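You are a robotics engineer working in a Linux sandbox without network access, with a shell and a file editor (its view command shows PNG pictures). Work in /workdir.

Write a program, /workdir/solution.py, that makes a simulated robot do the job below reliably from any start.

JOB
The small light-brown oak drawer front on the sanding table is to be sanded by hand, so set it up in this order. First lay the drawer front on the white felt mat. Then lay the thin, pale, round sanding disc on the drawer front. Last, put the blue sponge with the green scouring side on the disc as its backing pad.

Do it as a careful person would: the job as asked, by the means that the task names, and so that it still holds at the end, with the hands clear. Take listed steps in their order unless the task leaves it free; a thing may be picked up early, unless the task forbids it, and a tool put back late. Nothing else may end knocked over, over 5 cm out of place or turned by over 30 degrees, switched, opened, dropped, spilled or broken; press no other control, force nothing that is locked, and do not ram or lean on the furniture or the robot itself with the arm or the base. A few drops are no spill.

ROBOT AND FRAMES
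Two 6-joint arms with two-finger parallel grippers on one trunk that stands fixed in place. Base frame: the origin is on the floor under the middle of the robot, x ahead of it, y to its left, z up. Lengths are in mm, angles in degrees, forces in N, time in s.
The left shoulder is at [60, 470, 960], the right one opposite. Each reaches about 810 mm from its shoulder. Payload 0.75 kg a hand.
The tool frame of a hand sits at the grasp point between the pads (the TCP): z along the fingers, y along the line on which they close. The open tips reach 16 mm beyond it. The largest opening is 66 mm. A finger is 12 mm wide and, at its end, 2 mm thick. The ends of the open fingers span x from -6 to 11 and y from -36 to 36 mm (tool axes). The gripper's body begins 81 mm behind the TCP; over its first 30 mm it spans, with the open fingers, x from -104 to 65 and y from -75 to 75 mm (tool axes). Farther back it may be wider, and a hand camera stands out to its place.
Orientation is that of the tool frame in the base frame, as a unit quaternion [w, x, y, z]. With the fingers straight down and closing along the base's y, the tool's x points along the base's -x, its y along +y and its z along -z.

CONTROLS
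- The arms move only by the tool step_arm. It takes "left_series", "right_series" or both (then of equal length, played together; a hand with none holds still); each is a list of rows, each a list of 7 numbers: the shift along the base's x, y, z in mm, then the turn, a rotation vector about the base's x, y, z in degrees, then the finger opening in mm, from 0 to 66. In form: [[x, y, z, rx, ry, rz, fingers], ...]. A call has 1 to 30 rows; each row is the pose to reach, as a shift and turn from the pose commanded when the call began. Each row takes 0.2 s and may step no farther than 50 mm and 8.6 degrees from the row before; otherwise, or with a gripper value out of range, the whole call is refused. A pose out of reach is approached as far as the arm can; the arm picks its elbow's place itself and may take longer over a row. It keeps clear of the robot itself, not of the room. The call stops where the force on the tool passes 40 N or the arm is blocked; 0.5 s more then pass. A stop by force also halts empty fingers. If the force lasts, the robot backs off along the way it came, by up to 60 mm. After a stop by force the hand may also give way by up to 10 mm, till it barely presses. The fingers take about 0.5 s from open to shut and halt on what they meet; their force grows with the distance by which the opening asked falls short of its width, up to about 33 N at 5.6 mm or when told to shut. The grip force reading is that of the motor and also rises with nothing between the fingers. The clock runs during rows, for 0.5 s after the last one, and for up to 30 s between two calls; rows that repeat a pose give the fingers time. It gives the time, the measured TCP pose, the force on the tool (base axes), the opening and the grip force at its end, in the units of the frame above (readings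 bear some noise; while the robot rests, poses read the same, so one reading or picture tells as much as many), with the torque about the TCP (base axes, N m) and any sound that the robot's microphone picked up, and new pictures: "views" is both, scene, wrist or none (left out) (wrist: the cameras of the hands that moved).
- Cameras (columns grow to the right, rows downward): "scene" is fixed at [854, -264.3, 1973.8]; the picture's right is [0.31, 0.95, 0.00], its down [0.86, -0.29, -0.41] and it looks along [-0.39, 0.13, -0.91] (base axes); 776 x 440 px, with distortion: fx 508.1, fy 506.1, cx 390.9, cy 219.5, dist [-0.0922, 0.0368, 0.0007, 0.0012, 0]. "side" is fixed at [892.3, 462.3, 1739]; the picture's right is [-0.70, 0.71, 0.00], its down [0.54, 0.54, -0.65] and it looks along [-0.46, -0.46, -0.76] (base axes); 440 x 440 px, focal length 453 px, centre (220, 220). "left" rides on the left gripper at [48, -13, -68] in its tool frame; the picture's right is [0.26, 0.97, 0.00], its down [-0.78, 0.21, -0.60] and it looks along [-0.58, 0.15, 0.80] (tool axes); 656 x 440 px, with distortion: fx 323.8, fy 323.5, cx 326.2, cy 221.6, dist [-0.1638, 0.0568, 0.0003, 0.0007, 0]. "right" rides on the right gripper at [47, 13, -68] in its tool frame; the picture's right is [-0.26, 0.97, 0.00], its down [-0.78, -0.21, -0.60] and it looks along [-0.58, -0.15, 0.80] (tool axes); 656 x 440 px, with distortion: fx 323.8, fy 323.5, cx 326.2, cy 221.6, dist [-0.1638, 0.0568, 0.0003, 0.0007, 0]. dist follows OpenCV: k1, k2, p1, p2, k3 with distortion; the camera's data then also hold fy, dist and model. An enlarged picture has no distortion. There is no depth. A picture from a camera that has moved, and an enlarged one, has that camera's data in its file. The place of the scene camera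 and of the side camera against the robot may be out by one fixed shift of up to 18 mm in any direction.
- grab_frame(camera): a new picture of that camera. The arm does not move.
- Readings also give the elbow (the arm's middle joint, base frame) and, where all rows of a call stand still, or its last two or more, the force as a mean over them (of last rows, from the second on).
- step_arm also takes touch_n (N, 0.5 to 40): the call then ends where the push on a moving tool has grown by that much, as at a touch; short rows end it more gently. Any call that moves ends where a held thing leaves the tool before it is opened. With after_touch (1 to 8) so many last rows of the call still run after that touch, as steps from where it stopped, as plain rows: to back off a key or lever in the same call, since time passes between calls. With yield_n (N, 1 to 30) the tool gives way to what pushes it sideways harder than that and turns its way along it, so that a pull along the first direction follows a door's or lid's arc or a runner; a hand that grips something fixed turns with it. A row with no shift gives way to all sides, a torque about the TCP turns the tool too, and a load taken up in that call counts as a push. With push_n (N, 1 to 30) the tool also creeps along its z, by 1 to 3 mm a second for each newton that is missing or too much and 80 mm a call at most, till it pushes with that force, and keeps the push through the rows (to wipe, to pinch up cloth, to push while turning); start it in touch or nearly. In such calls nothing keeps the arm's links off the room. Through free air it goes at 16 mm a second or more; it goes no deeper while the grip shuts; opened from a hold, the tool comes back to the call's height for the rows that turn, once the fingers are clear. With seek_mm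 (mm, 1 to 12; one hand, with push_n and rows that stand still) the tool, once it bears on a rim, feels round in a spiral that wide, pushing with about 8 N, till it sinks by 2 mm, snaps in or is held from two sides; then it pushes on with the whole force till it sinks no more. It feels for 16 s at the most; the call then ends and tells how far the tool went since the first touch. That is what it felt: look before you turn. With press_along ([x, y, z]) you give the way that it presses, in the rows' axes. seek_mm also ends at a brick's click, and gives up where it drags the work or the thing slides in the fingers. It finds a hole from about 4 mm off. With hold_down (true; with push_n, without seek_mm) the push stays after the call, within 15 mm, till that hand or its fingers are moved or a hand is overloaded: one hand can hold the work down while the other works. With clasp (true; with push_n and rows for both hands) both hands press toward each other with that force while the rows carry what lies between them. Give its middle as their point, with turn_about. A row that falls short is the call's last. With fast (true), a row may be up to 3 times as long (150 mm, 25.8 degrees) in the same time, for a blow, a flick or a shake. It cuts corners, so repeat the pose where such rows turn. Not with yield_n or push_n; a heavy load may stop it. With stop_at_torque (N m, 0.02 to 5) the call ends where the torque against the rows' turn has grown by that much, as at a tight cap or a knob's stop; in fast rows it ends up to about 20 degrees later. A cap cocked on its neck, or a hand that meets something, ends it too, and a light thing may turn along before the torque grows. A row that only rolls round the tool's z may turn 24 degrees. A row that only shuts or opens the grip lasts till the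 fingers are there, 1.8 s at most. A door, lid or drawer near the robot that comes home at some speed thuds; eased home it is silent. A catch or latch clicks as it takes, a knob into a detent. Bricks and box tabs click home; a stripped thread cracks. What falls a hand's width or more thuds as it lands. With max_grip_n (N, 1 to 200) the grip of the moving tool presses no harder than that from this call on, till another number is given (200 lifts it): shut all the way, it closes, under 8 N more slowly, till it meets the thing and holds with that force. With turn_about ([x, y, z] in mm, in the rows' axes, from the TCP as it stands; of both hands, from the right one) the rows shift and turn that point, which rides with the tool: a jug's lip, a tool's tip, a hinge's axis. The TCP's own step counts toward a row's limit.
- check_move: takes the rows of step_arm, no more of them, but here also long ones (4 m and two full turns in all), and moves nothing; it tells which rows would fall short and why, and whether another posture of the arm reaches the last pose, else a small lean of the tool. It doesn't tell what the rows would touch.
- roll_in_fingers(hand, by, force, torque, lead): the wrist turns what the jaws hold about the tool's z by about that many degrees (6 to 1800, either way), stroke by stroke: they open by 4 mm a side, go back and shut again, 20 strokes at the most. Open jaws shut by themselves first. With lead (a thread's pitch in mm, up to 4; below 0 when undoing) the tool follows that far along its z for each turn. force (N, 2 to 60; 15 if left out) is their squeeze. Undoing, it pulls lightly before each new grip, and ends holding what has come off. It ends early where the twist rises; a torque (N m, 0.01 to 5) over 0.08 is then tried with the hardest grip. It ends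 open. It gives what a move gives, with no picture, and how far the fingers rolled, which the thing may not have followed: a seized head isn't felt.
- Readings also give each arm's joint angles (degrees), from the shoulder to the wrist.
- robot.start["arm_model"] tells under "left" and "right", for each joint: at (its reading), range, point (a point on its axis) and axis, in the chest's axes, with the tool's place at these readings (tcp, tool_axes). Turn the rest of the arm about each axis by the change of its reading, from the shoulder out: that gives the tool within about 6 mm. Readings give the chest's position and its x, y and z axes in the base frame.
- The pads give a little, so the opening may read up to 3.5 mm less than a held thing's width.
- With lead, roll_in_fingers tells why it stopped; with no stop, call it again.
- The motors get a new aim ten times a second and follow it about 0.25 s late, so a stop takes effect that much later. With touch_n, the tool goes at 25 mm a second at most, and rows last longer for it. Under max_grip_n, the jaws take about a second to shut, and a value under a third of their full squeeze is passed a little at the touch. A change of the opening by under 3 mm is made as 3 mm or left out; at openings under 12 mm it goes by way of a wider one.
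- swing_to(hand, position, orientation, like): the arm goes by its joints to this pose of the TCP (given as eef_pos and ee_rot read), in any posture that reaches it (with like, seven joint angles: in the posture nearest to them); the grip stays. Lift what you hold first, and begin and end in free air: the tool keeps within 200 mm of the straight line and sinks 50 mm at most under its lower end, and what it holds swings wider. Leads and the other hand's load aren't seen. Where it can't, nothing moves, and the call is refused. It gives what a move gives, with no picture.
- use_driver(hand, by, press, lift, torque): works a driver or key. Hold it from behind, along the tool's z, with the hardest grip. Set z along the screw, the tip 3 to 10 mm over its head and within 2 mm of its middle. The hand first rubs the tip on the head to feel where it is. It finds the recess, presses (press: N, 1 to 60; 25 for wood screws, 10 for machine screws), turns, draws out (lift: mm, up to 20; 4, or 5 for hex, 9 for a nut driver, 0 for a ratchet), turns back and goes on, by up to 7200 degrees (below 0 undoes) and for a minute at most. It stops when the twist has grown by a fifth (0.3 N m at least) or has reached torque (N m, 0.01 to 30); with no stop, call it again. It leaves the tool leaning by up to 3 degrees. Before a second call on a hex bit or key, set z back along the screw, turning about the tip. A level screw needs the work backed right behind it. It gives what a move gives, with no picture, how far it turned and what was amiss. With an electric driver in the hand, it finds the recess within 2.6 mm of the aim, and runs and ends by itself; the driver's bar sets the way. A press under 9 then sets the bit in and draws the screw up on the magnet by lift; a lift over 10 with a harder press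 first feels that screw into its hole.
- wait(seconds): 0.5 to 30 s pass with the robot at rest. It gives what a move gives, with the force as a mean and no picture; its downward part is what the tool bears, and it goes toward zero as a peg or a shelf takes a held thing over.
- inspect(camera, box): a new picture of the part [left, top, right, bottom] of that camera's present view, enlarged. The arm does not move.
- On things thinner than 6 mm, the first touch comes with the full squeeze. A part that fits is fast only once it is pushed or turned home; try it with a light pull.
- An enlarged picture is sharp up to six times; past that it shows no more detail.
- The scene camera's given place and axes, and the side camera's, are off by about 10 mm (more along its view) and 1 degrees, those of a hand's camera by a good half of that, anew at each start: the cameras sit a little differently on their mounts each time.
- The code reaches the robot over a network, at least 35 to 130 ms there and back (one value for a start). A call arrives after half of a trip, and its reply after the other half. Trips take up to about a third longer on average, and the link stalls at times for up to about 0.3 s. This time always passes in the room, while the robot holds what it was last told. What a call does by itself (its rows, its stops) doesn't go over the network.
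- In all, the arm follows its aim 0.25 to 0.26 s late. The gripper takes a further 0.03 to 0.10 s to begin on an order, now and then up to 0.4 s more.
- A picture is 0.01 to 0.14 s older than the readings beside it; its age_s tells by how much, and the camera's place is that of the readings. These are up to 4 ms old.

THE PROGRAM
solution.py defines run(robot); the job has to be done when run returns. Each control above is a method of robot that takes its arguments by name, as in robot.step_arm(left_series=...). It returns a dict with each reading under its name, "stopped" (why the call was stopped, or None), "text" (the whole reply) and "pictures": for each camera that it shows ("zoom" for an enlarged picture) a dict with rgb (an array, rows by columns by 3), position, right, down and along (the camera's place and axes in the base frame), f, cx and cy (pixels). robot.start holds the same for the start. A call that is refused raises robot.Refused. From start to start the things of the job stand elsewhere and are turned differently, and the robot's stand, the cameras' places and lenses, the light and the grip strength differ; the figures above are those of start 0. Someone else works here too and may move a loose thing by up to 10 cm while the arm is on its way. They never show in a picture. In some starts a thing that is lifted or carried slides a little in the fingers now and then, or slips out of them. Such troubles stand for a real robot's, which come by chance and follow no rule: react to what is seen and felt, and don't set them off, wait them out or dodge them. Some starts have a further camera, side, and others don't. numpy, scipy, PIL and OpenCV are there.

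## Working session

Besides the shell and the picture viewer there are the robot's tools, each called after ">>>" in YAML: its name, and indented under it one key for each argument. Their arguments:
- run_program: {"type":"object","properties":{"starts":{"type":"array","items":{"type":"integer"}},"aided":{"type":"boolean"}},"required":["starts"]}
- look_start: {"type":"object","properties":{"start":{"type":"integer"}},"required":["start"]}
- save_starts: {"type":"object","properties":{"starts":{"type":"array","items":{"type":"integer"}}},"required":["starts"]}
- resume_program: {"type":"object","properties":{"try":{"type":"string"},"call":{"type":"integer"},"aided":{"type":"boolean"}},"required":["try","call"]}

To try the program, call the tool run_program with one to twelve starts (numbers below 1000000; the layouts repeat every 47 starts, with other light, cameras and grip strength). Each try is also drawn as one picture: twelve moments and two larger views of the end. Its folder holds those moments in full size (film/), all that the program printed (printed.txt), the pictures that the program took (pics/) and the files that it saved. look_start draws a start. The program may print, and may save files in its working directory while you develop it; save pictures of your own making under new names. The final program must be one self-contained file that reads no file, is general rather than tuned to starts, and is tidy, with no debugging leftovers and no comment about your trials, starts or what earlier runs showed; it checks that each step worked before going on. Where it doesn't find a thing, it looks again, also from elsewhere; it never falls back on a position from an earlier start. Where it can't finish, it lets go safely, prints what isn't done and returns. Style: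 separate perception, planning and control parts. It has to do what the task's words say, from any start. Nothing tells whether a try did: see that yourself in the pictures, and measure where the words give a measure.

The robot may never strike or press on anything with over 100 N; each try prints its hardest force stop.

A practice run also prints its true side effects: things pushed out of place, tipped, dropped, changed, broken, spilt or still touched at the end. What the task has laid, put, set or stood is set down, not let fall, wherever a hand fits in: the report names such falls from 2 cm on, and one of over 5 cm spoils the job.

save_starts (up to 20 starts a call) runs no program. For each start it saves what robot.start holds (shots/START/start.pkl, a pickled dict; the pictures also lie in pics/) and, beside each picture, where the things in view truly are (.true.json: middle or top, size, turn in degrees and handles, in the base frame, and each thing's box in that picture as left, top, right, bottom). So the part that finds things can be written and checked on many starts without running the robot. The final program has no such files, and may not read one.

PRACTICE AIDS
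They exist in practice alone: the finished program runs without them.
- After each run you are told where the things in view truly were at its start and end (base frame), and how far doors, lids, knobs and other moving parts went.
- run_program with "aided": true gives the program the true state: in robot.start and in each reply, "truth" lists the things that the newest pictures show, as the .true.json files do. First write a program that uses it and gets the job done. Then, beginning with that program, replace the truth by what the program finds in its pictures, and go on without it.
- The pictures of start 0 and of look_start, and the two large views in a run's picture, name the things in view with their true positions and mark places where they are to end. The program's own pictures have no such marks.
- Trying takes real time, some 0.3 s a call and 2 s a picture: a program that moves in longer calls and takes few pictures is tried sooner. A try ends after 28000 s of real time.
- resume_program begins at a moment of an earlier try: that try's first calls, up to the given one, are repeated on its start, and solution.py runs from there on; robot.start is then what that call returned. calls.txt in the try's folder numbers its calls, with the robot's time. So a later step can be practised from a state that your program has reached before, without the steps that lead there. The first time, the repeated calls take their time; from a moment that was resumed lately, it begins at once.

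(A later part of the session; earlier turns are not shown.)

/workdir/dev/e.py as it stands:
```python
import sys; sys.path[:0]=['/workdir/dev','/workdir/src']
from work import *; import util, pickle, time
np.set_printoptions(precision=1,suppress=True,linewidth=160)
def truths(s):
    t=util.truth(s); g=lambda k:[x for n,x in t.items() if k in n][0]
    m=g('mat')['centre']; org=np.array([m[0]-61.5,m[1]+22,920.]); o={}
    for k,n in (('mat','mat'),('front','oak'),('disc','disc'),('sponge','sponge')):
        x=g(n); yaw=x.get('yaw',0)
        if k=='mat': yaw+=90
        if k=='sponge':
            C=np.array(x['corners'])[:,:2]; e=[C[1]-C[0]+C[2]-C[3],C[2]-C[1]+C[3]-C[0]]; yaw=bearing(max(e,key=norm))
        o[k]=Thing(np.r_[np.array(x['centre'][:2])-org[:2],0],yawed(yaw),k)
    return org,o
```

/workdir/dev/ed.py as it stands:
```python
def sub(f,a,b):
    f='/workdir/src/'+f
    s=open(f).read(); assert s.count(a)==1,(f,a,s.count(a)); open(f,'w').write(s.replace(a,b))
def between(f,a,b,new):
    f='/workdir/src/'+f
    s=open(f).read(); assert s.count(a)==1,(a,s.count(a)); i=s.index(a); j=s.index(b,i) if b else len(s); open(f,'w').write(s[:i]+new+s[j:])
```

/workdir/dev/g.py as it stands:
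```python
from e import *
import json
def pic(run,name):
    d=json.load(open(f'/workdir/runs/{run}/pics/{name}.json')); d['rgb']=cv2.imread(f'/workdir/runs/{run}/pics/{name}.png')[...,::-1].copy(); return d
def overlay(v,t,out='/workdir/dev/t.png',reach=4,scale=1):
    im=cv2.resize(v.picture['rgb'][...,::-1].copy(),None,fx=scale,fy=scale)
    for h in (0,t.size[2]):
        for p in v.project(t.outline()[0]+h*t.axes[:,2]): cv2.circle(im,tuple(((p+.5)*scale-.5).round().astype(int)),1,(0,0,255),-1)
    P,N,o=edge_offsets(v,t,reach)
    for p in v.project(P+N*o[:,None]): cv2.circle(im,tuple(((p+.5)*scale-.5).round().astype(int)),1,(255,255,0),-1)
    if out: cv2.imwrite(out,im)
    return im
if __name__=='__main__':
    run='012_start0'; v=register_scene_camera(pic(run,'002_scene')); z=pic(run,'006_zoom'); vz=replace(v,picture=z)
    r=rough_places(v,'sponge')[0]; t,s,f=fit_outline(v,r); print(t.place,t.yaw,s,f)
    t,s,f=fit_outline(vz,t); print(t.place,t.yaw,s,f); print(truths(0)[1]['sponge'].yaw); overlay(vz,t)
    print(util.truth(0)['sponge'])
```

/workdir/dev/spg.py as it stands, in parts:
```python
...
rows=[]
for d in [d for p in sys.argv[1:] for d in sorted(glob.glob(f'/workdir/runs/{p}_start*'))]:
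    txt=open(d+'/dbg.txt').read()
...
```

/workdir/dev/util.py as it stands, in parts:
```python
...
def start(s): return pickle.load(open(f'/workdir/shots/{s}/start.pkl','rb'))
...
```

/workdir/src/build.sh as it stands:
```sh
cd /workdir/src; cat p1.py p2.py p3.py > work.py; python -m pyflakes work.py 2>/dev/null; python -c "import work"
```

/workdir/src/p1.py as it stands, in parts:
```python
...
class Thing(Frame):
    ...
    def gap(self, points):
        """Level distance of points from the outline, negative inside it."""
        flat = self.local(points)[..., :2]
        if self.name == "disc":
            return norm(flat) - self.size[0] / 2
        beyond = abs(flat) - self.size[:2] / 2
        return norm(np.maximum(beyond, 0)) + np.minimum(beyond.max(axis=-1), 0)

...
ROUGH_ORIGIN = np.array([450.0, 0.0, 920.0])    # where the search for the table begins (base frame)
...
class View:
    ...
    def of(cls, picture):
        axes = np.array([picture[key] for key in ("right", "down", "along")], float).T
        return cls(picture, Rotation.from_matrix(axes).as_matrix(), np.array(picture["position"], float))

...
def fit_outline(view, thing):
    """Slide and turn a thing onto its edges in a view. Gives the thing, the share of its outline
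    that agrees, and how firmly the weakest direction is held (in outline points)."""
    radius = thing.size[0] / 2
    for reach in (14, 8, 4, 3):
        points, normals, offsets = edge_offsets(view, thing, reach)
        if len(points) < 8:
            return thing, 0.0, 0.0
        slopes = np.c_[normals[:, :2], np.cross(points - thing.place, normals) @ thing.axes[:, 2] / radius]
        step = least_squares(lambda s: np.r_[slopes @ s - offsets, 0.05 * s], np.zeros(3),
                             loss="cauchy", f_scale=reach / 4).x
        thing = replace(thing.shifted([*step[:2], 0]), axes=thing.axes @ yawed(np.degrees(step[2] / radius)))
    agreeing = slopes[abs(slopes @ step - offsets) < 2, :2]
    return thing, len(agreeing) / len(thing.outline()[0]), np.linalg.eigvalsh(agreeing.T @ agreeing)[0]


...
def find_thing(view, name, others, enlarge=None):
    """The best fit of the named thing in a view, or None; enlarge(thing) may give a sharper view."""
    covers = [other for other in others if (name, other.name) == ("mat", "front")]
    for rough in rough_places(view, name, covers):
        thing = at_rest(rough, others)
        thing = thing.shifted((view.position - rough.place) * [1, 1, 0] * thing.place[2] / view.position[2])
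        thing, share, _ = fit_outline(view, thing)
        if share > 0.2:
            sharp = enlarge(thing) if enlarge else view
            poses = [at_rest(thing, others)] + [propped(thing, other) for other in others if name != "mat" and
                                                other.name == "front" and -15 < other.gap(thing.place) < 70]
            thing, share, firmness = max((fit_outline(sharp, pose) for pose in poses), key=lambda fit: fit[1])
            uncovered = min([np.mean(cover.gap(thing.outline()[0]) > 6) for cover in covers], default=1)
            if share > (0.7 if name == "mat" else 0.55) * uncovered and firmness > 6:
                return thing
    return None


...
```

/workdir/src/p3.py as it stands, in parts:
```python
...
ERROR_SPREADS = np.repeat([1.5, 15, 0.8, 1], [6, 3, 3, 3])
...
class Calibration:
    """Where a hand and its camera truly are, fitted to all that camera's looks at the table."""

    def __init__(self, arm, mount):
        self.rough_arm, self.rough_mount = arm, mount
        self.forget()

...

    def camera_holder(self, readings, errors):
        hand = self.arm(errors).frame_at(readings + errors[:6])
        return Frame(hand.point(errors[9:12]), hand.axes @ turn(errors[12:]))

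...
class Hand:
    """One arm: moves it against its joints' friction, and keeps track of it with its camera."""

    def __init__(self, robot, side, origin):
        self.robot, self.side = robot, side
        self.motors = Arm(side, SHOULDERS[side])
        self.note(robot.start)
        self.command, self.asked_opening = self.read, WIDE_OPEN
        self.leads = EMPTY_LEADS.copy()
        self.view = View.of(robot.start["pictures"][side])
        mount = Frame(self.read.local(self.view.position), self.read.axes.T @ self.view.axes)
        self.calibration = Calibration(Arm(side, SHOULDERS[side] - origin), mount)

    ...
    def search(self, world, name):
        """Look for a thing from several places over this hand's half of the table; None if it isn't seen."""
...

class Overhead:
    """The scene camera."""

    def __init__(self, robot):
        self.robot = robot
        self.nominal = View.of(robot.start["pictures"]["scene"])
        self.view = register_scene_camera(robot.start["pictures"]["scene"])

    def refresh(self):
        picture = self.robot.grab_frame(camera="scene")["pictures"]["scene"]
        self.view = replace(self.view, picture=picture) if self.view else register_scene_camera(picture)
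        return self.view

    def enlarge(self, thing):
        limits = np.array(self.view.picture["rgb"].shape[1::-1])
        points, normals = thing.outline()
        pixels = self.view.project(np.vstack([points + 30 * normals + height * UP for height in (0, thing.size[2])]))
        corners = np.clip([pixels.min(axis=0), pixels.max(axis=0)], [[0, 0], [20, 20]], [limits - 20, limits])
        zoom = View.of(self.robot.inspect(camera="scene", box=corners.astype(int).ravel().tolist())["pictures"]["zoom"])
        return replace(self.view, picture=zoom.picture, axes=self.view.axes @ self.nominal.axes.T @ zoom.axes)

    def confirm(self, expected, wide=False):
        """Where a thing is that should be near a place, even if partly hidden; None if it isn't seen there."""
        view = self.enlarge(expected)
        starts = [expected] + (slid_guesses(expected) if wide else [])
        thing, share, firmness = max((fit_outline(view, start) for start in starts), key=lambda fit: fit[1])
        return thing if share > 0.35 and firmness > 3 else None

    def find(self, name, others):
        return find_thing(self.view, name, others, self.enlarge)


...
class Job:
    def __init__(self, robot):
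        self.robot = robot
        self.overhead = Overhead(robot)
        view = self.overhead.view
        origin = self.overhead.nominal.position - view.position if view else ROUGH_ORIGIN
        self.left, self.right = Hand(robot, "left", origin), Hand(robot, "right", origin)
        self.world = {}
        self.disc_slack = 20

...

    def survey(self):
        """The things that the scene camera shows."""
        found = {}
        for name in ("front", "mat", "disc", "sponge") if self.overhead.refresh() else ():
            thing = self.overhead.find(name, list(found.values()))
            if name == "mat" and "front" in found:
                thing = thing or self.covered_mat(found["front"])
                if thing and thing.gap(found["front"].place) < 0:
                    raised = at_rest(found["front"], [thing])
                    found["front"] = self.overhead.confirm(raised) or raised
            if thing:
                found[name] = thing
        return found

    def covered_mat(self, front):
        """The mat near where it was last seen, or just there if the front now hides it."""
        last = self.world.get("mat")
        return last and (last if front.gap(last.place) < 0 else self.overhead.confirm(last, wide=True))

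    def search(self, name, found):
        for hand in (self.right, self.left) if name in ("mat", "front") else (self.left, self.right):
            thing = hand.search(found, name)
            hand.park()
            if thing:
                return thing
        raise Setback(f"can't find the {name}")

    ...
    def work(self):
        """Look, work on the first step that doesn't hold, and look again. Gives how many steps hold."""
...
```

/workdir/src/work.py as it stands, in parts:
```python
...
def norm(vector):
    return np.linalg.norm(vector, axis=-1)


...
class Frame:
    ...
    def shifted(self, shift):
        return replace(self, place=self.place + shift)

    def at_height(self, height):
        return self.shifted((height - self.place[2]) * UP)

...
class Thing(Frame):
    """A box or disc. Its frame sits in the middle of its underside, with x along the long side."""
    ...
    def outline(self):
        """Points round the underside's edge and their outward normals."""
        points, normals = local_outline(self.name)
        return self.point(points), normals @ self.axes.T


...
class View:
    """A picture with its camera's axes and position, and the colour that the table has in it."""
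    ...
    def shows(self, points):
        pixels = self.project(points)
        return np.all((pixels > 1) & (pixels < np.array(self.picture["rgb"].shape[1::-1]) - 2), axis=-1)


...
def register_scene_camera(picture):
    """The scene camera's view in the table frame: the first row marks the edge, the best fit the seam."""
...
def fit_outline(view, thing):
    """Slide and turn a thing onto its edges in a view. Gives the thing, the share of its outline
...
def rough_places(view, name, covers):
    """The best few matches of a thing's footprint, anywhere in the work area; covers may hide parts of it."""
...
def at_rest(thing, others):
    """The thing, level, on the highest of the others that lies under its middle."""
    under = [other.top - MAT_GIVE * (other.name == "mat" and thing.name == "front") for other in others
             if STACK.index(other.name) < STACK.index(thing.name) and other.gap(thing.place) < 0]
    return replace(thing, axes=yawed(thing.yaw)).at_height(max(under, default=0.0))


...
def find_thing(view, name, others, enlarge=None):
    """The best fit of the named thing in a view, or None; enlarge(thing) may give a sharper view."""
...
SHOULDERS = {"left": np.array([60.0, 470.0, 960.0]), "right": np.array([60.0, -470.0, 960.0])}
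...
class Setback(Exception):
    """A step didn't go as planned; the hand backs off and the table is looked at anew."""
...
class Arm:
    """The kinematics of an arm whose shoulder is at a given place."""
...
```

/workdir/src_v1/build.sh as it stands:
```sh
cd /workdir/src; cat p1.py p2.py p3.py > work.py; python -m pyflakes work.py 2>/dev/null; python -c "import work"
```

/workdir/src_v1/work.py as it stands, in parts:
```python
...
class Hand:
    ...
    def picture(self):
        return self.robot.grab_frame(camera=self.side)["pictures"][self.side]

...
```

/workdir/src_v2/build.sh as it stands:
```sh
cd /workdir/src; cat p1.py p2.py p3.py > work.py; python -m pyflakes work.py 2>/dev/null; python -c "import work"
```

```bash
cd /workdir; python dev/summ.py 029 | cut -c1-200 | awk '!seen[$0]++' | grep -v "can't find" | grep -v "held thing left"
```

```text
029_start4 drag_front carry_front carry_front rake_disc carry_disc put_sponge | f-m [1. 1.] d-f [-3. -1.] s-d [0. 0.] z [16. 28. 45.]
   faults [['drop', 'front', -110]]
      #53 Setback: the right hand has lost its hold
029_start6 drag_front drag_front carry_front rake_disc carry_disc push_disc push_disc put_sponge search search search search search search search search search | f-m [ 1. -7.] d-f [-17.  22.] s-d [0. 
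   faults [['drop', 'disc', 150]]
      #141 push_disc front moved [ 1. -6.  0.]
      #17 Setback: the front isn't where it was
      #120 Setback: the left hand has lost its hold
029_start18 drag_front drag_front carry_front carry_front rake_disc carry_disc put_sponge | f-m [ 4. -5.] d-f [-2.  1.] s-d [ 4. -4.] z [16. 27. 45.]
   faults [['drop', 'front', -85]]
      #21 Setback: the fingers missed the drawer front's rim
      #73 Setback: the right hand has lost its hold
029_start19 drag_front drag_front carry_front carry_front rake_disc carry_disc put_sponge | f-m [ 3. -3.] d-f [0. 1.] s-d [-3.  2.] z [16. 27. 45.]
   faults [['drop', 'front', -150]]
      #23 Setback: the front isn't where it was
029_start20 drag_front carry_front rake_disc carry_disc put_sponge | f-m [-1. -2.] d-f [-1. -2.] s-d [0. 4.] z [16. 27. 45.]
029_start21 drag_front carry_front rake_disc carry_disc put_sponge | f-m [0. 2.] d-f [1. 2.] s-d [-2.  6.] z [16. 27. 45.]
   faults [['drop', 'disc', 190]]
029_start22 search drag_front drag_front carry_front rake_disc carry_disc put_sponge | f-m [ 2. -1.] d-f [3. 7.] s-d [-2.  4.] z [16. 25. 43.]
   faults [['blind', 'mat', 2]]
      #25 Setback: the front isn't where it was
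029_start23 search drag_front carry_front rake_disc carry_disc put_sponge | f-m [ 0. -2.] d-f [2. 2.] s-d [2. 0.] z [16. 27. 45.]
   faults [['blind', 'sponge', 2]]
029_start25 carry_front rake_disc carry_disc put_sponge put_sponge | f-m [0. 2.] d-f [-1.  5.] s-d [ 2. -6.] z [16. 27. 45.]
   faults [['sponge_off', 0, 110]]
029_start26 drag_front carry_front rake_disc carry_disc push_disc push_disc put_sponge | f-m [ 2. -7.] d-f [ 3. 26.] s-d [-1.  3.] z [16. 26. 43.]
   faults [['disc_dy', 105]]
029_start31 drag_front carry_front rake_disc carry_disc put_sponge | f-m [ 1. -4.] d-f [ 4. -8.] s-d [-7. 10.] z [16. 25. 42.]
      #150 put_sponge disc moved [ 2. -4. -2.]
029_start60 carry_front rake_disc carry_disc put_sponge | f-m [2. 2.] d-f [3. 1.] s-d [-4.  2.] z [16. 27. 45.]
```

```bash
cd /workdir; sed -n '/STEP drag_front/,/PRINT/p' runs/029_start18/dbg.txt | head -12 | grep -v look| cut -c1-160; grep -h "fingers (0" runs/029_start*/dbg.txt runs/029_start*/dbg.txt | head -0; for d in runs/029_start*; do grep -A9 "STEP drag" $d/dbg.txt | grep -B1 "let_go (0" | cut -c1-110 | head -2; done; cd dev; cat > d_.py <<'E'
from g import *
import glob,os
run='029_start6'; v=register_scene_camera(pic(run,'000_scene'))
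fs=sorted(glob.glob(f'/workdir/runs/{run}/pics/*.png'))
i=max(k for k,f in enumerate(fs) if 'scene' in f); print([os.path.basename(f) for f in fs[i:i+9]])
v=replace(v,picture=pic(run,os.path.basename(fs[i])[:-4]))
front=find_thing(v,'front',[]).at_height(5.5); disc=find_thing(v,'disc',[front]); print(front.place,disc and disc.place)
for r in rough_places(v,'sponge',[]):
    t=at_rest(r,[front,disc]); t=t.shifted((v.position - r.place) * [1, 1, 0] * t.place[2] / v.position[2])
    t2,s,f=fit_outline(v,t); print(r.place,r.yaw,t.place,t2.place,t2.yaw,s,f)
E
python d_.py; grep -A5 "SURVEY" ../runs/029_start6/dbg.txt | tail -7 | cut -c1-150
```

```text
STEP drag_front #10 t6.7
  fingers (42,) #11 t8.4 r tip [  37.7 -264.9  137.4] op 42.0 gf 0.1 F [-15 -10  -8] q [31 12 72 -1 91 29]
  travel #12 t9.5 r tip [ 104.1 -341.2  135.4] op 42.0 gf 0.0 F [-22  -7 -12] q [ 19  22  57   0 100  -1] 
  reach 1 err [ 0.2 -0.4  0.6] #14 t11.3 r tip [ 148.9 -326.4   66.6] op 42.0 gf 0.1 F [-24  -9  -8] q [18 33 52  0 95 -2]
  confirm #16 front [ 131.2 -262.2    0. ] yaw 20.0 exp [ 131.1 -262.3    0. ] 0.61 23.0 true [ 130.5 -262. ] z[ 0. 21.] yaw 20.0 tilt 0
  reach 1 err [0.2 0.2 1.7] #17 t12.4 r tip [ 153.9 -324.1   29.7] op 42.0 gf 0.1 F [7 1 8] q [18 34 58  0 88 -2]
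  follow C err [ 0.3 -0.4  2.4] #18 t14.0 r tip [ 154.2 -324.5   16.4] op 42.0 gf 0.0 F [-6 -3  8] q [18 34 60  0 85 -2]
  let_go (0,) #19 t15.1 r tip [ 154.2 -324.4   16.8] op 0.0 gf 22.4 F [-8 -3 -4] q [18 34 60  0 85 -2]
  let_go (42, 66) #20 t16.3 r tip [ 154.1 -324.3   16.8] op 41.8 gf 0.0 F [-7 -2 -3] q [18 34 60  0 85 -2]
  follow   err [-0.3 -0.2 -1.8] #21 t17.8 r tip [ 153.9 -324.6   55. ] op 41.8 gf 0.1 F [-19  -5 -10] q [18 34 53  0 92 -2]
  follow C err [ 0.3 -0.4  2.4] #18 t14.0 r tip [ 154.2 -324.5   16.4] op 42.0 gf 0.0 F [-6 -3  8] q [18 34 60
  let_go (0,) #19 t15.1 r tip [ 154.2 -324.4   16.8] op 0.0 gf 22.4 F [-8 -3 -4] q [18 34 60  0 85 -2]
  follow C err [-0.2  0.   2.1] #18 t14.7 r tip [  82.8 -340.2   16.1] op 41.7 gf 0.0 F [ 8  2 15] q [16 29 69
  let_go (0,) #19 t15.9 r tip [  83.7 -343.    16.4] op 17.7 gf 33.2 F [-8 -2  0] q [15 29 69  0 81 37]
  follow C err [-0.4 -0.1  2.3] #18 t15.0 r tip [  75.6 -328.7   16.3] op 41.5 gf 0.1 F [11  2 16] q [12 25 75
  let_go (0,) #19 t16.2 r tip [  76.5 -328.1   16.6] op 17.7 gf 27.1 F [8 2 2] q [12 25 75  0 79 39]
  follow C err [0.1 0.2 3.2] #18 t14.4 r tip [ 147.2 -334.9   18.2] op 42.1 gf 0.1 F [8 1 9] q [  8  30  68   
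  let_go (0,) #19 t15.6 r tip [ 146.9 -333.9   18.3] op 17.7 gf 25.0 F [-6  0  0] q [  8  30  68   7  71 -32]
  follow C err [-0.2 -0.5  2.5] #49 t40.9 r tip [ 171.5 -348.5   16.5] op 42.2 gf 0.2 F [17  4 17] q [ 12  37 
  let_go (0,) #50 t42.1 r tip [ 171.7 -348.    16.7] op 17.8 gf 27.5 F [6 2 2] q [ 12  37  56   0  88 -19]
  follow C err [ 1.  -0.1  2. ] #29 t23.8 r tip [  56.1 -323.    16. ] op 41.5 gf 0.1 F [ 7  2 17] q [ 8 11 97
  let_go (0,) #30 t25.0 r tip [  57.  -322.5   16.2] op 17.7 gf 33.4 F [6 3 0] q [ 8 11 97  0 71 50]
  follow C err [-0.4 -0.5  2.1] #18 t14.3 r tip [  60.1 -220.2   16.1] op 41.9 gf 0.1 F [13  5 17] q [ 19  26 
  let_go (0,) #19 t15.5 r tip [  60.8 -220.6   16.9] op 17.8 gf 33.1 F [-2  0  0] q [ 19  26  74   0  80 -20]
  follow C err [-0.9  0.1  3.1] #25 t21.2 r tip [  85.7 -349.3   17.1] op 41.9 gf 0.0 F [ 3  0 11] q [ 9 27 73
  let_go (0,) #26 t22.4 r tip [  85.9 -347.6   17.2] op 17.8 gf 32.8 F [-13   0  -2] q [ 9 26 73  0 81 21]
  follow C err [1.4 0.8 2.3] #19 t15.0 r tip [ 120.4 -318.    16.3] op 41.4 gf 0.1 F [11  4 17] q [19 28 70  0
  let_go (0,) #20 t16.1 r tip [ 121.  -318.    16.4] op 17.9 gf 33.7 F [4 1 0] q [19 28 70  0 81 23]
  follow C err [-1.8 -0.2  2.7] #35 t26.9 r tip [ 141.3 -403.    16.7] op 41.8 gf 0.1 F [10  1  8] q [ 3 39 52
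  let_go (0,) #36 t28.1 r tip [ 141.4 -402.8   16.9] op 17.8 gf 26.6 F [-8  0 -1] q [ 3 39 51  0 89 38]
['484_scene.png', '485_zoom.png', '486_zoom.png', '487_zoom.png', '488_zoom.png', '489_zoom.png', '492_left.png', '494_left.png', '496_left.png']
  confirm #454 front [ 61.2 -28.4   5.5] yaw 0.1 exp [ 59.7 -27.7   5.5] 0.68 22.0 true [ 62.5 -29. ] z[ 5. 26.] yaw 0.0 tilt 0
SURVEY #450-456 t349.1
    mat [ 61.2 -21.7   0. ] yaw 0.0 true [ 61.5 -22. ] z[-1.  7.] yaw -90.0 tilt 90
    front [ 61.2 -28.4   5.5] yaw 0.1 true [ 62.5 -29. ] z[ 5. 26.] yaw 0.0 tilt 0
    disc [46.4 -6.4 26.5] yaw -90.0 true [45.5 -7. ] z[21. 30.] yaw 80.0 tilt 3
    None true [45.5 -7. ] z[60.] yaw None tilt None
STEP search #456 t349.1Traceback (most recent call last):
  File "/workdir/dev/d_.py", line 7, in <module>
    front=find_thing(v,'front',[]).at_height(5.5); disc=find_thing(v,'disc',[front]); print(front.place,disc and disc.place)
          ^^^^^^^^^^^^^^^^^^^^^^^^^^^^^^^^^^
AttributeError: 'NoneType' object has no attribute 'at_height'
```

```bash
cd /workdir; grep -A3 SURVEY runs/029_start18/dbg.txt | grep "front \[" | head -2 | cut -c1-120; cd dev; cat > d_.py <<'E'
from g import *
import glob,os
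run='029_start6'; v=register_scene_camera(pic(run,'000_scene')); nom=View.of(pic(run,'000_scene'))
v=replace(v,picture=pic(run,'484_scene'))
front=Thing(np.array([61.2,-28.4,5.5]),np.eye(3),'front'); disc=Thing(np.array([46.4,-6.4,26.5]),np.eye(3),'disc')
z=View.of(pic(run,'489_zoom')); vz=replace(v,picture=z.picture,axes=v.axes@nom.axes.T@z.axes)
ims=[]
for r in rough_places(v,'sponge',[]):
    t=at_rest(r,[front,disc]); t=t.shifted((v.position - r.place) * [1, 1, 0] * t.place[2] / v.position[2])
    t2,s,f=fit_outline(v,t); print(r.place,r.yaw,t.place,t2.place,t2.yaw,s,f)
    if s>.2:
        t3,s,f=fit_outline(vz,at_rest(t2,[front,disc])); print(t3.place,t3.yaw,s,f); ims.append(overlay(vz,t3,None))
z=View.of(pic(run,'486_zoom')); vz=replace(v,picture=z.picture,axes=v.axes@nom.axes.T@z.axes); ims.append(overlay(vz,front,None))
ims=[cv2.resize(i,None,fx=420/i.shape[0],fy=420/i.shape[0]) for i in ims]
cv2.imwrite('t.png',np.hstack(ims))
E
python d_.py
```

```text
    front [ 131.1 -262.3    0. ] yaw 20.0 true [ 130.5 -262. ] z[ 0. 21.] yaw 20.0 tilt 0
    front [ 202.7 -326.8    0. ] yaw 21.3 true [ 201.5 -326. ] z[ 0. 21.] yaw 21.0 tilt 0
[38.  0.  0.] -6.000000000000001 [43.1 -5.7 28.5] [43.7 -6.1 28.5] -11.371494416155379 0.875 18.999999999999975
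[45.9 -5.1 28.5] -10.023221955791595 0.5 10.999999999999995
```

View /workdir/dev/t.png

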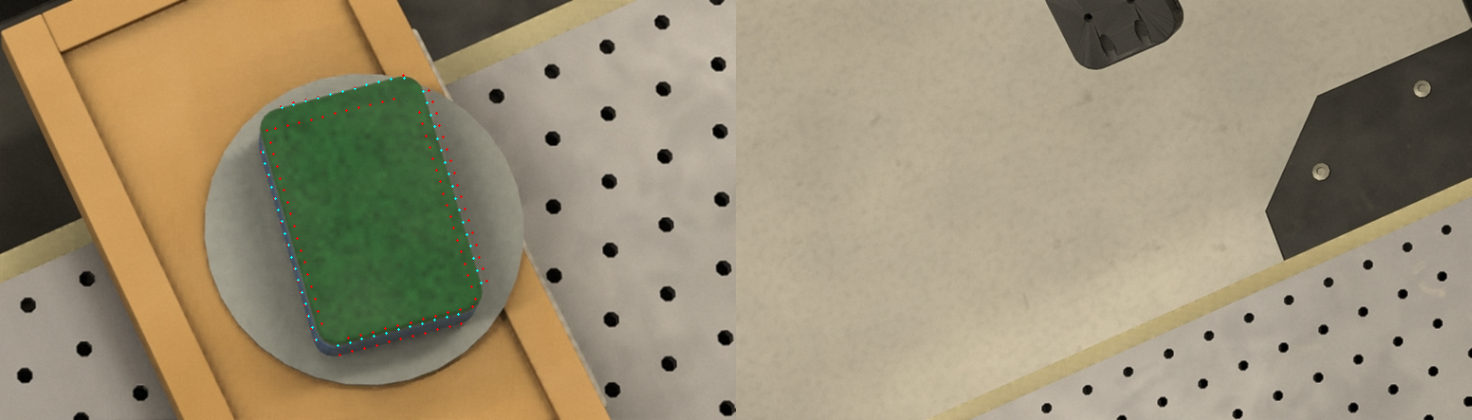

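```bash
cd /workdir/dev; cat > margins.py <<'E'
from g import *
import glob,os,re,work
from multiprocessing import Pool
def one(d):
    run=os.path.basename(d); txt=open(d+'/dbg.txt').read()
    blocks=re.findall(r'SURVEY.*\n((?:    .*\n){4})',txt)
    fs=[os.path.basename(f)[:-4] for f in sorted(glob.glob(d+'/pics/*.png'))]
    groups=[]
    for f in fs:
        if f.startswith('000'): continue
        if 'scene' in f: groups.append([f]); op=True
        elif 'zoom' in f and groups and op: groups[-1].append(f)
        else: op=False
    groups=[g for g in groups if len(g)>=4]
    if len(groups)!=len(blocks): return []
    v0=register_scene_camera(pic(run,'000_scene')); nom=View.of(pic(run,'000_scene')); out=[]
    sel=list(range(len(groups))); sel=sel if len(sel)<9 else sel[:9]
    for gi in sel:
        g,b=groups[gi],blocks[gi]
        if gi not in(0,len(sel)-1,len(sel)-2): continue
        T={k:np.array(re.search(r'true \[([^\]]*)\]',l).group(1).split(),float) for k,l in zip(STACK,b.splitlines()) if 'true [' in l}
        if len(T)<4: continue
        v=replace(v0,picture=pic(run,g[0])); zs=[]
        for f in g[1:]:
            z=View.of(pic(run,f)); zs.append(replace(v,picture=z.picture,axes=v.axes@nom.axes.T@z.axes))
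        def enl(t):
            c=[z for z in zs if z.shows(t.outline()[0]).all()]
            return max(c,key=lambda z:z.picture['f']) if c else v
        found={}
        for name in ('front','mat','disc','sponge'):
            rp=work.rough_places(v,name,[found['front']] if name=='mat' and 'front' in found else []); f0=work.rough_places; fo=work.fit_outline
            for r in rp:
                fits=[]
                def fit(vv,t): x=fo(vv,t); fits.append(x); return x
                work.rough_places=lambda *a:[r]; work.fit_outline=fit
                th=find_thing(v,name,list(found.values()) if name not in found else [x for x in found.values() if x.name!=name],enl)
                work.rough_places=f0; work.fit_outline=fo
                t,s,f=max(fits[1:] or fits,key=lambda x:x[1]); err=norm(t.place[:2]-T[name])
                covered=name=='mat' and norm(T['mat']-T['front'])<150
                out.append((name,err,fits[0][1],s if len(fits)>1 else 0,f,th is not None,covered,run,gi))
                if th is not None and name not in found: found[name]=th
            if name=='mat' and 'front' in found and norm(T['mat']-T['front'])<60: found['front']=found['front'].at_height(5.5)
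    return out
if __name__=='__main__':
    ds=[d for p in sys.argv[1:] for d in sorted(glob.glob(f'/workdir/runs/{p}_start*'))]
    res=sum(Pool(2).map(one,ds),[]); np.set_printoptions(precision=2)
    for k in STACK:
        tr=[r for r in res if r[0]==k and r[1]<12 and not r[6]]; fa=[r for r in res if r[0]==k and r[1]>=12]
        print(k,len(tr),'true first',np.sort([r[2] for r in tr])[:5],'final',np.sort([r[3] for r in tr])[:8],'firm',np.sort([r[4] for r in tr])[:3],'err',np.sort([r[1] for r in tr])[-3:])
        print('   false',len(fa),'first',np.sort([r[2] for r in fa])[-3:],[(round(r[3],2),round(r[4]),round(r[1]),r[5]) for r in sorted(fa,key=lambda r:-r[3])[:6]])
E
time python margins.py 023 024 028 029
```

```text
mat 41 true first [0.88 0.9  0.9  0.99 1.  ] final [0.88 0.9  1.   1.   1.   1.   1.   1.  ] firm [33. 39. 44.] err [3.91 3.91 3.91]
   false 355 first [1. 1. 1.] [(1.0, 44, 26, True), (1.0, 44, 26, True), (1.0, 44, 26, True), (0.6, 24, 51, False), (0.6, 24, 51, False), (0.5, 22, 274, False)]
front 123 true first [0.51 0.51 0.51 0.52 0.52] final [0.58 0.59 0.59 0.59 0.61 0.62 0.62 0.62] firm [22. 22. 22.] err [4.2  4.37 4.48]
   false 273 first [0.73 0.81 0.81] [(1.0, 44, 26, True), (1.0, 44, 26, True), (0.77, 24, 25, True), (0.72, 22, 26, True), (0.68, 22, 26, True), (0.67, 22, 27, True)]
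disc 123 true first [0.27 0.28 0.28 0.3  0.3 ] final [0.57 0.63 0.67 0.72 0.77 0.78 0.78 0.78] firm [11.06 13.94 15.05] err [3.38 3.54 3.69]
   false 80 first [0.8  0.83 0.85] [(1.0, 30, 27, True), (1.0, 30, 27, True), (1.0, 30, 26, True), (1.0, 30, 26, True), (1.0, 30, 27, True), (1.0, 30, 27, True)]
sponge 123 true first [0.46 0.48 0.48 0.48 0.5 ] final [0.5  0.5  0.62 0.7  0.7  0.71 0.77 0.79] firm [10.27 11.   11.  ] err [4.24 4.56 4.93]
   false 9 first [0.8  0.96 1.  ] [(1.0, 22, 28, True), (1.0, 22, 28, True), (1.0, 22, 27, True), (1.0, 22, 27, True), (1.0, 22, 28, True), (1.0, 22, 28, True)]
real	1m6.001s
user	1m55.128s
sys	0m3.048s
```

```bash
cd /workdir/dev; sed -i 's/r\[1\]<12 and/r[1]<33 and/; s/r\[1\]>=12/r[1]>=33/' margins.py; sed -i 's/offsets) < 2, :2\]/offsets) < 2.8, :2]/' ../src/p1.py; sh ../src/build.sh; cat >> margins.py <<'E'
    print([(r[7],r[8],round(r[3],2)) for r in sorted([r for r in res if r[0]=='front' and r[1]<33],key=lambda r:r[3])[:6]])
    print([(r[7],r[8],round(r[2],2)) for r in sorted([r for r in res if r[0]=='disc' and r[1]<33],key=lambda r:r[2])[:6]])
E
time python margins.py 022 023 024 027 028 029
```

```text
mat 67 true first [0.88 0.89 0.9  1.   1.  ] final [0.88 0.89 0.9  1.   1.   1.   1.   1.  ] firm [33. 39. 39.] err [25.93 25.93 26.14]
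   false 536 first [0.5  0.55 0.57] [(0.6, 24, 51, False), (0.6, 24, 51, False), (0.5, 22, 302, False), (0.5, 22, 302, False), (0.5, 22, 302, False), (0.5, 22, 295, False)]
front 201 true first [0.51 0.52 0.53 0.55 0.56] final [0.58 0.59 0.62 0.64 0.64 0.64 0.64 0.65] firm [22. 22. 22.] err [26.14 26.78 27.01]
   false 402 first [0.39 0.39 0.39] [(0.39, 12, 106, False), (0.39, 12, 109, False), (0.39, 12, 109, False), (0.39, 12, 107, False), (0.39, 12, 107, False), (0.39, 12, 128, False)]
disc 201 true first [0.33 0.33 0.33 0.35 0.35] final [0.57 0.62 0.63 0.67 0.72 0.73 0.75 0.77] firm [11.06 13.94 14.47] err [26.93 26.97 27.1 ]
   false 98 first [0.28 0.3  0.33] [(0.35, 8, 544, False), (0.32, 6, 530, False), (0.32, 5, 650, False), (0.32, 6, 548, False), (0.3, 6, 544, False), (0.28, 5, 622, False)]
sponge 201 true first [0.61 0.62 0.62 0.66 0.66] final [0.79 0.79 0.8  0.8  0.8  0.84 0.86 0.88] firm [11. 11. 11.] err [27.89 27.9  27.9 ]
   false 0 first [] []
[('027_start2', 8, 0.58), ('027_start2', 7, 0.59), ('028_start6', 8, 0.62), ('027_start3', 7, 0.64), ('027_start3', 8, 0.64), ('028_start3', 6, 0.64)]
[('024_start64', 5, 0.33), ('027_start7', 6, 0.33), ('029_start20', 5, 0.33), ('022_start5', 4, 0.35), ('022_start7', 5, 0.35), ('023_start18', 7, 0.35)]
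real	1m44.096s
user	3m0.607s
sys	0m4.332s
```

```bash
cd /workdir; cat > /tmp/e7.py <<'E'
from ed import *
sub('p1.py','(0.7 if name == "mat" else 0.55)','(0.72 if name == "mat" else 0.48)')
between('p3.py','    def survey(self):','    def search(self, name, found)','''    def survey(self):
        """The things that the scene camera shows."""
        self.overhead.refresh()
        found = {}
        for name in ("front", "mat", "disc", "sponge"):
            thing = self.overhead.find(name, list(found.values())) or self.recall(name, found.get("front"))
            if thing:
                found[name] = thing
            if thing and name == "mat" and "front" in found and thing.gap(found["front"].place) < 0:
                raised = at_rest(found["front"], [thing])
                found["front"] = self.overhead.confirm(raised) or raised
        return found

    def recall(self, name, front):
        """A thing that shows only in part, near where it was last seen. A mat under the front doesn't show at all."""
        last = self.world.get(name)
        if last is None or (name == "mat" and front and front.gap(last.place) < 0):
            return last
        return self.overhead.confirm(last, wide=True)

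''')
between('p3.py','class Overhead:','    def enlarge(','''class Overhead:
    """The scene camera."""

    def __init__(self, robot):
        self.robot = robot
        self.nominal = View.of(robot.start["pictures"]["scene"])
        self.view = None

    def table_origin(self):
        """Where the table frame lies in the base frame, as well as this camera's place is known."""
        return self.nominal.position - self.view.position if self.view else ROUGH_ORIGIN

    def refresh(self):
        picture = self.robot.grab_frame(camera="scene")["pictures"]["scene"]
        self.view = replace(self.view, picture=picture) if self.view else register_scene_camera(picture)
        if self.view is None:
            raise Setback("the scene camera doesn't make out the table")

''')
between('p3.py','    def __init__(self, arm, mount):','    def camera_holder(','''    def __init__(self, side, mount, table_origin):
        self.side, self.rough_mount, self.table_origin = side, mount, table_origin
        self.forget()

    def forget(self):
        self.mount, self.errors, self.looks = self.rough_mount, np.zeros(len(ERROR_SPREADS)), []

    def arm(self, errors):
        return Arm(self.side, SHOULDERS[self.side] - self.table_origin() + errors[6:9])

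''')
sub('p3.py','def __init__(self, robot, side, origin):','def __init__(self, robot, side, table_origin):')
sub('p3.py','Calibration(Arm(side, SHOULDERS[side] - origin), mount)','Calibration(side, mount, table_origin)')
sub('p3.py','''        view = self.overhead.view
        origin = self.overhead.nominal.position - view.position if view else ROUGH_ORIGIN
        self.left, self.right = Hand(robot, "left", origin), Hand(robot, "right", origin)
''','''        self.left, self.right = (Hand(robot, side, self.overhead.table_origin) for side in ("left", "right"))
''')
E
PYTHONPATH=/workdir/dev:$PYTHONPATH python /tmp/e7.py && sh src/build.sh; cat dev/util.py | head -20
```

```text
import numpy as np, cv2, json, pickle
def load(path):
    p=json.load(open(path+'.json'))
    for k in ('position','right','down','along','dist'):
        if k in p: p[k]=np.array(p[k],float)
    p['rgb']=cv2.imread(path+'.png')[:,:,::-1].copy()
    return p
def start(s): return pickle.load(open(f'/workdir/shots/{s}/start.pkl','rb'))
def truth(s):
    import glob
    th={}
    for f in glob.glob(f'/workdir/shots/{s}/pics/*.true.json'):
        for t in json.load(open(f))['things']: th[t['name']]=t
    return th
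def proj(p,X):
    d=np.asarray(X,float)-p['position']
    z=d@p['along']; x=d@p['right']/z; y=d@p['down']/z
    if 'dist' in p:
        k1,k2,p1,p2,k3=p['dist']; r2=x*x+y*y; g=1+k1*r2+k2*r2*r2+k3*r2**3
        x,y=x*g+2*p1*x*y+p2*(r2+2*x*x), y*g+p1*(r2+2*y*y)+2*p2*x*y
```

>>> save_starts:
  starts: [470,471,472,473,474,475,476,477,478,479,480,481,482,483,484,485,486,487,488,489]

```text
shots/470: start.pkl, pics/000_scene.true.json, pics/000_right.true.json, pics/000_left.true.json, pics/000_side.true.json
shots/471: start.pkl, pics/000_scene.true.json, pics/000_right.true.json, pics/000_left.true.json, pics/000_side.true.json
shots/472: start.pkl, pics/000_scene.true.json, pics/000_right.true.json, pics/000_left.true.json, pics/000_side.true.json
shots/473: start.pkl, pics/000_scene.true.json, pics/000_right.true.json, pics/000_left.true.json, pics/000_side.true.json
shots/474: start.pkl, pics/000_scene.true.json, pics/000_right.true.json, pics/000_left.true.json, pics/000_side.true.json
shots/475: start.pkl, pics/000_scene.true.json, pics/000_right.true.json, pics/000_left.true.json, pics/000_side.true.json
shots/476: start.pkl, pics/000_scene.true.json, pics/000_right.true.json, pics/000_left.true.json, pics/000_side.true.json
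shots/477: start.pkl, pics/000_scene.true.json, pics/000_right.true.json, pics/000_left.true.json, pics/000_side.true.json
shots/478: start.pkl, pics/000_scene.true.json, pics/000_right.true.json, pics/000_left.true.json, pics/000_side.true.json
shots/479: start.pkl, pics/000_scene.true.json, pics/000_right.true.json, pics/000_left.true.json, pics/000_side.true.json
shots/480: start.pkl, pics/000_scene.true.json, pics/000_right.true.json, pics/000_left.true.json, pics/000_side.true.json
shots/481: start.pkl, pics/000_scene.true.json, pics/000_right.true.json, pics/000_left.true.json, pics/000_side.true.json
shots/482: start.pkl, pics/000_scene.true.json, pics/000_right.true.json, pics/000_left.true.json, pics/000_side.true.json
shots/483: start.pkl, pics/000_scene.true.json, pics/000_right.true.json, pics/000_left.true.json, pics/000_side.true.json
shots/484: start.pkl, pics/000_scene.true.json, pics/000_right.true.json, pics/000_left.true.json, pics/000_side.true.json
shots/485: start.pkl, pics/000_scene.true.json, pics/000_right.true.json, pics/000_left.true.json, pics/000_side.true.json
shots/486: start.pkl, pics/000_scene.true.json, pics/000_right.true.json, pics/000_left.true.json, pics/000_side.true.json
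shots/487: start.pkl, pics/000_scene.true.json, pics/000_right.true.json, pics/000_left.true.json, pics/000_side.true.json
shots/488: start.pkl, pics/000_scene.true.json, pics/000_right.true.json, pics/000_left.true.json, pics/000_side.true.json
shots/489: start.pkl, pics/000_scene.true.json, pics/000_right.true.json, pics/000_left.true.json, pics/000_side.true.json
```

>>> save_starts:
  starts: [490,491,492,493,494,495,496,497,498,499,500,501,502,503,940,941,942,943,944,945]

```text
shots/490: start.pkl, pics/000_scene.true.json, pics/000_right.true.json, pics/000_left.true.json, pics/000_side.true.json
shots/491: start.pkl, pics/000_scene.true.json, pics/000_right.true.json, pics/000_left.true.json, pics/000_side.true.json
shots/492: start.pkl, pics/000_scene.true.json, pics/000_right.true.json, pics/000_left.true.json, pics/000_side.true.json
shots/493: start.pkl, pics/000_scene.true.json, pics/000_right.true.json, pics/000_left.true.json, pics/000_side.true.json
shots/494: start.pkl, pics/000_scene.true.json, pics/000_right.true.json, pics/000_left.true.json, pics/000_side.true.json
shots/495: start.pkl, pics/000_scene.true.json, pics/000_right.true.json, pics/000_left.true.json, pics/000_side.true.json
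shots/496: start.pkl, pics/000_scene.true.json, pics/000_right.true.json, pics/000_left.true.json, pics/000_side.true.json
shots/497: start.pkl, pics/000_scene.true.json, pics/000_right.true.json, pics/000_left.true.json, pics/000_side.true.json
shots/498: start.pkl, pics/000_scene.true.json, pics/000_right.true.json, pics/000_left.true.json, pics/000_side.true.json
shots/499: start.pkl, pics/000_scene.true.json, pics/000_right.true.json, pics/000_left.true.json, pics/000_side.true.json
shots/500: start.pkl, pics/000_scene.true.json, pics/000_right.true.json, pics/000_left.true.json, pics/000_side.true.json
shots/501: start.pkl, pics/000_scene.true.json, pics/000_right.true.json, pics/000_left.true.json, pics/000_side.true.json
shots/502: start.pkl, pics/000_scene.true.json, pics/000_right.true.json, pics/000_left.true.json, pics/000_side.true.json
shots/503: start.pkl, pics/000_scene.true.json, pics/000_right.true.json, pics/000_left.true.json, pics/000_side.true.json
shots/940: start.pkl, pics/000_scene.true.json, pics/000_right.true.json, pics/000_left.true.json, pics/000_side.true.json
shots/941: start.pkl, pics/000_scene.true.json, pics/000_right.true.json, pics/000_left.true.json, pics/000_side.true.json
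shots/942: start.pkl, pics/000_scene.true.json, pics/000_right.true.json, pics/000_left.true.json, pics/000_side.true.json
shots/943: start.pkl, pics/000_scene.true.json, pics/000_right.true.json, pics/000_left.true.json, pics/000_side.true.json
shots/944: start.pkl, pics/000_scene.true.json, pics/000_right.true.json, pics/000_left.true.json, pics/000_side.true.json
shots/945: start.pkl, pics/000_scene.true.json, pics/000_right.true.json, pics/000_left.true.json, pics/000_side.true.json
```

>>> save_starts:
  starts: [946,947,948,949,950,951,952,953,954,955,956,957,958,959,960,961,962,963,964,965]

```text
shots/946: start.pkl, pics/000_scene.true.json, pics/000_right.true.json, pics/000_left.true.json, pics/000_side.true.json
shots/947: start.pkl, pics/000_scene.true.json, pics/000_right.true.json, pics/000_left.true.json, pics/000_side.true.json
shots/948: start.pkl, pics/000_scene.true.json, pics/000_right.true.json, pics/000_left.true.json, pics/000_side.true.json
shots/949: start.pkl, pics/000_scene.true.json, pics/000_right.true.json, pics/000_left.true.json, pics/000_side.true.json
shots/950: start.pkl, pics/000_scene.true.json, pics/000_right.true.json, pics/000_left.true.json, pics/000_side.true.json
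shots/951: start.pkl, pics/000_scene.true.json, pics/000_right.true.json, pics/000_left.true.json, pics/000_side.true.json
shots/952: start.pkl, pics/000_scene.true.json, pics/000_right.true.json, pics/000_left.true.json, pics/000_side.true.json
shots/953: start.pkl, pics/000_scene.true.json, pics/000_right.true.json, pics/000_left.true.json, pics/000_side.true.json
shots/954: start.pkl, pics/000_scene.true.json, pics/000_right.true.json, pics/000_left.true.json, pics/000_side.true.json
shots/955: start.pkl, pics/000_scene.true.json, pics/000_right.true.json, pics/000_left.true.json, pics/000_side.true.json
shots/956: start.pkl, pics/000_scene.true.json, pics/000_right.true.json, pics/000_left.true.json, pics/000_side.true.json
shots/957: start.pkl, pics/000_scene.true.json, pics/000_right.true.json, pics/000_left.true.json, pics/000_side.true.json
shots/958: start.pkl, pics/000_scene.true.json, pics/000_right.true.json, pics/000_left.true.json, pics/000_side.true.json
shots/959: start.pkl, pics/000_scene.true.json, pics/000_right.true.json, pics/000_left.true.json, pics/000_side.true.json
shots/960: start.pkl, pics/000_scene.true.json, pics/000_right.true.json, pics/000_left.true.json, pics/000_side.true.json
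shots/961: start.pkl, pics/000_scene.true.json, pics/000_right.true.json, pics/000_left.true.json, pics/000_side.true.json
shots/962: start.pkl, pics/000_scene.true.json, pics/000_right.true.json, pics/000_left.true.json, pics/000_side.true.json
shots/963: start.pkl, pics/000_scene.true.json, pics/000_right.true.json, pics/000_left.true.json, pics/000_side.true.json
shots/964: start.pkl, pics/000_scene.true.json, pics/000_right.true.json, pics/000_left.true.json, pics/000_side.true.json
shots/965: start.pkl, pics/000_scene.true.json, pics/000_right.true.json, pics/000_left.true.json, pics/000_side.true.json
```

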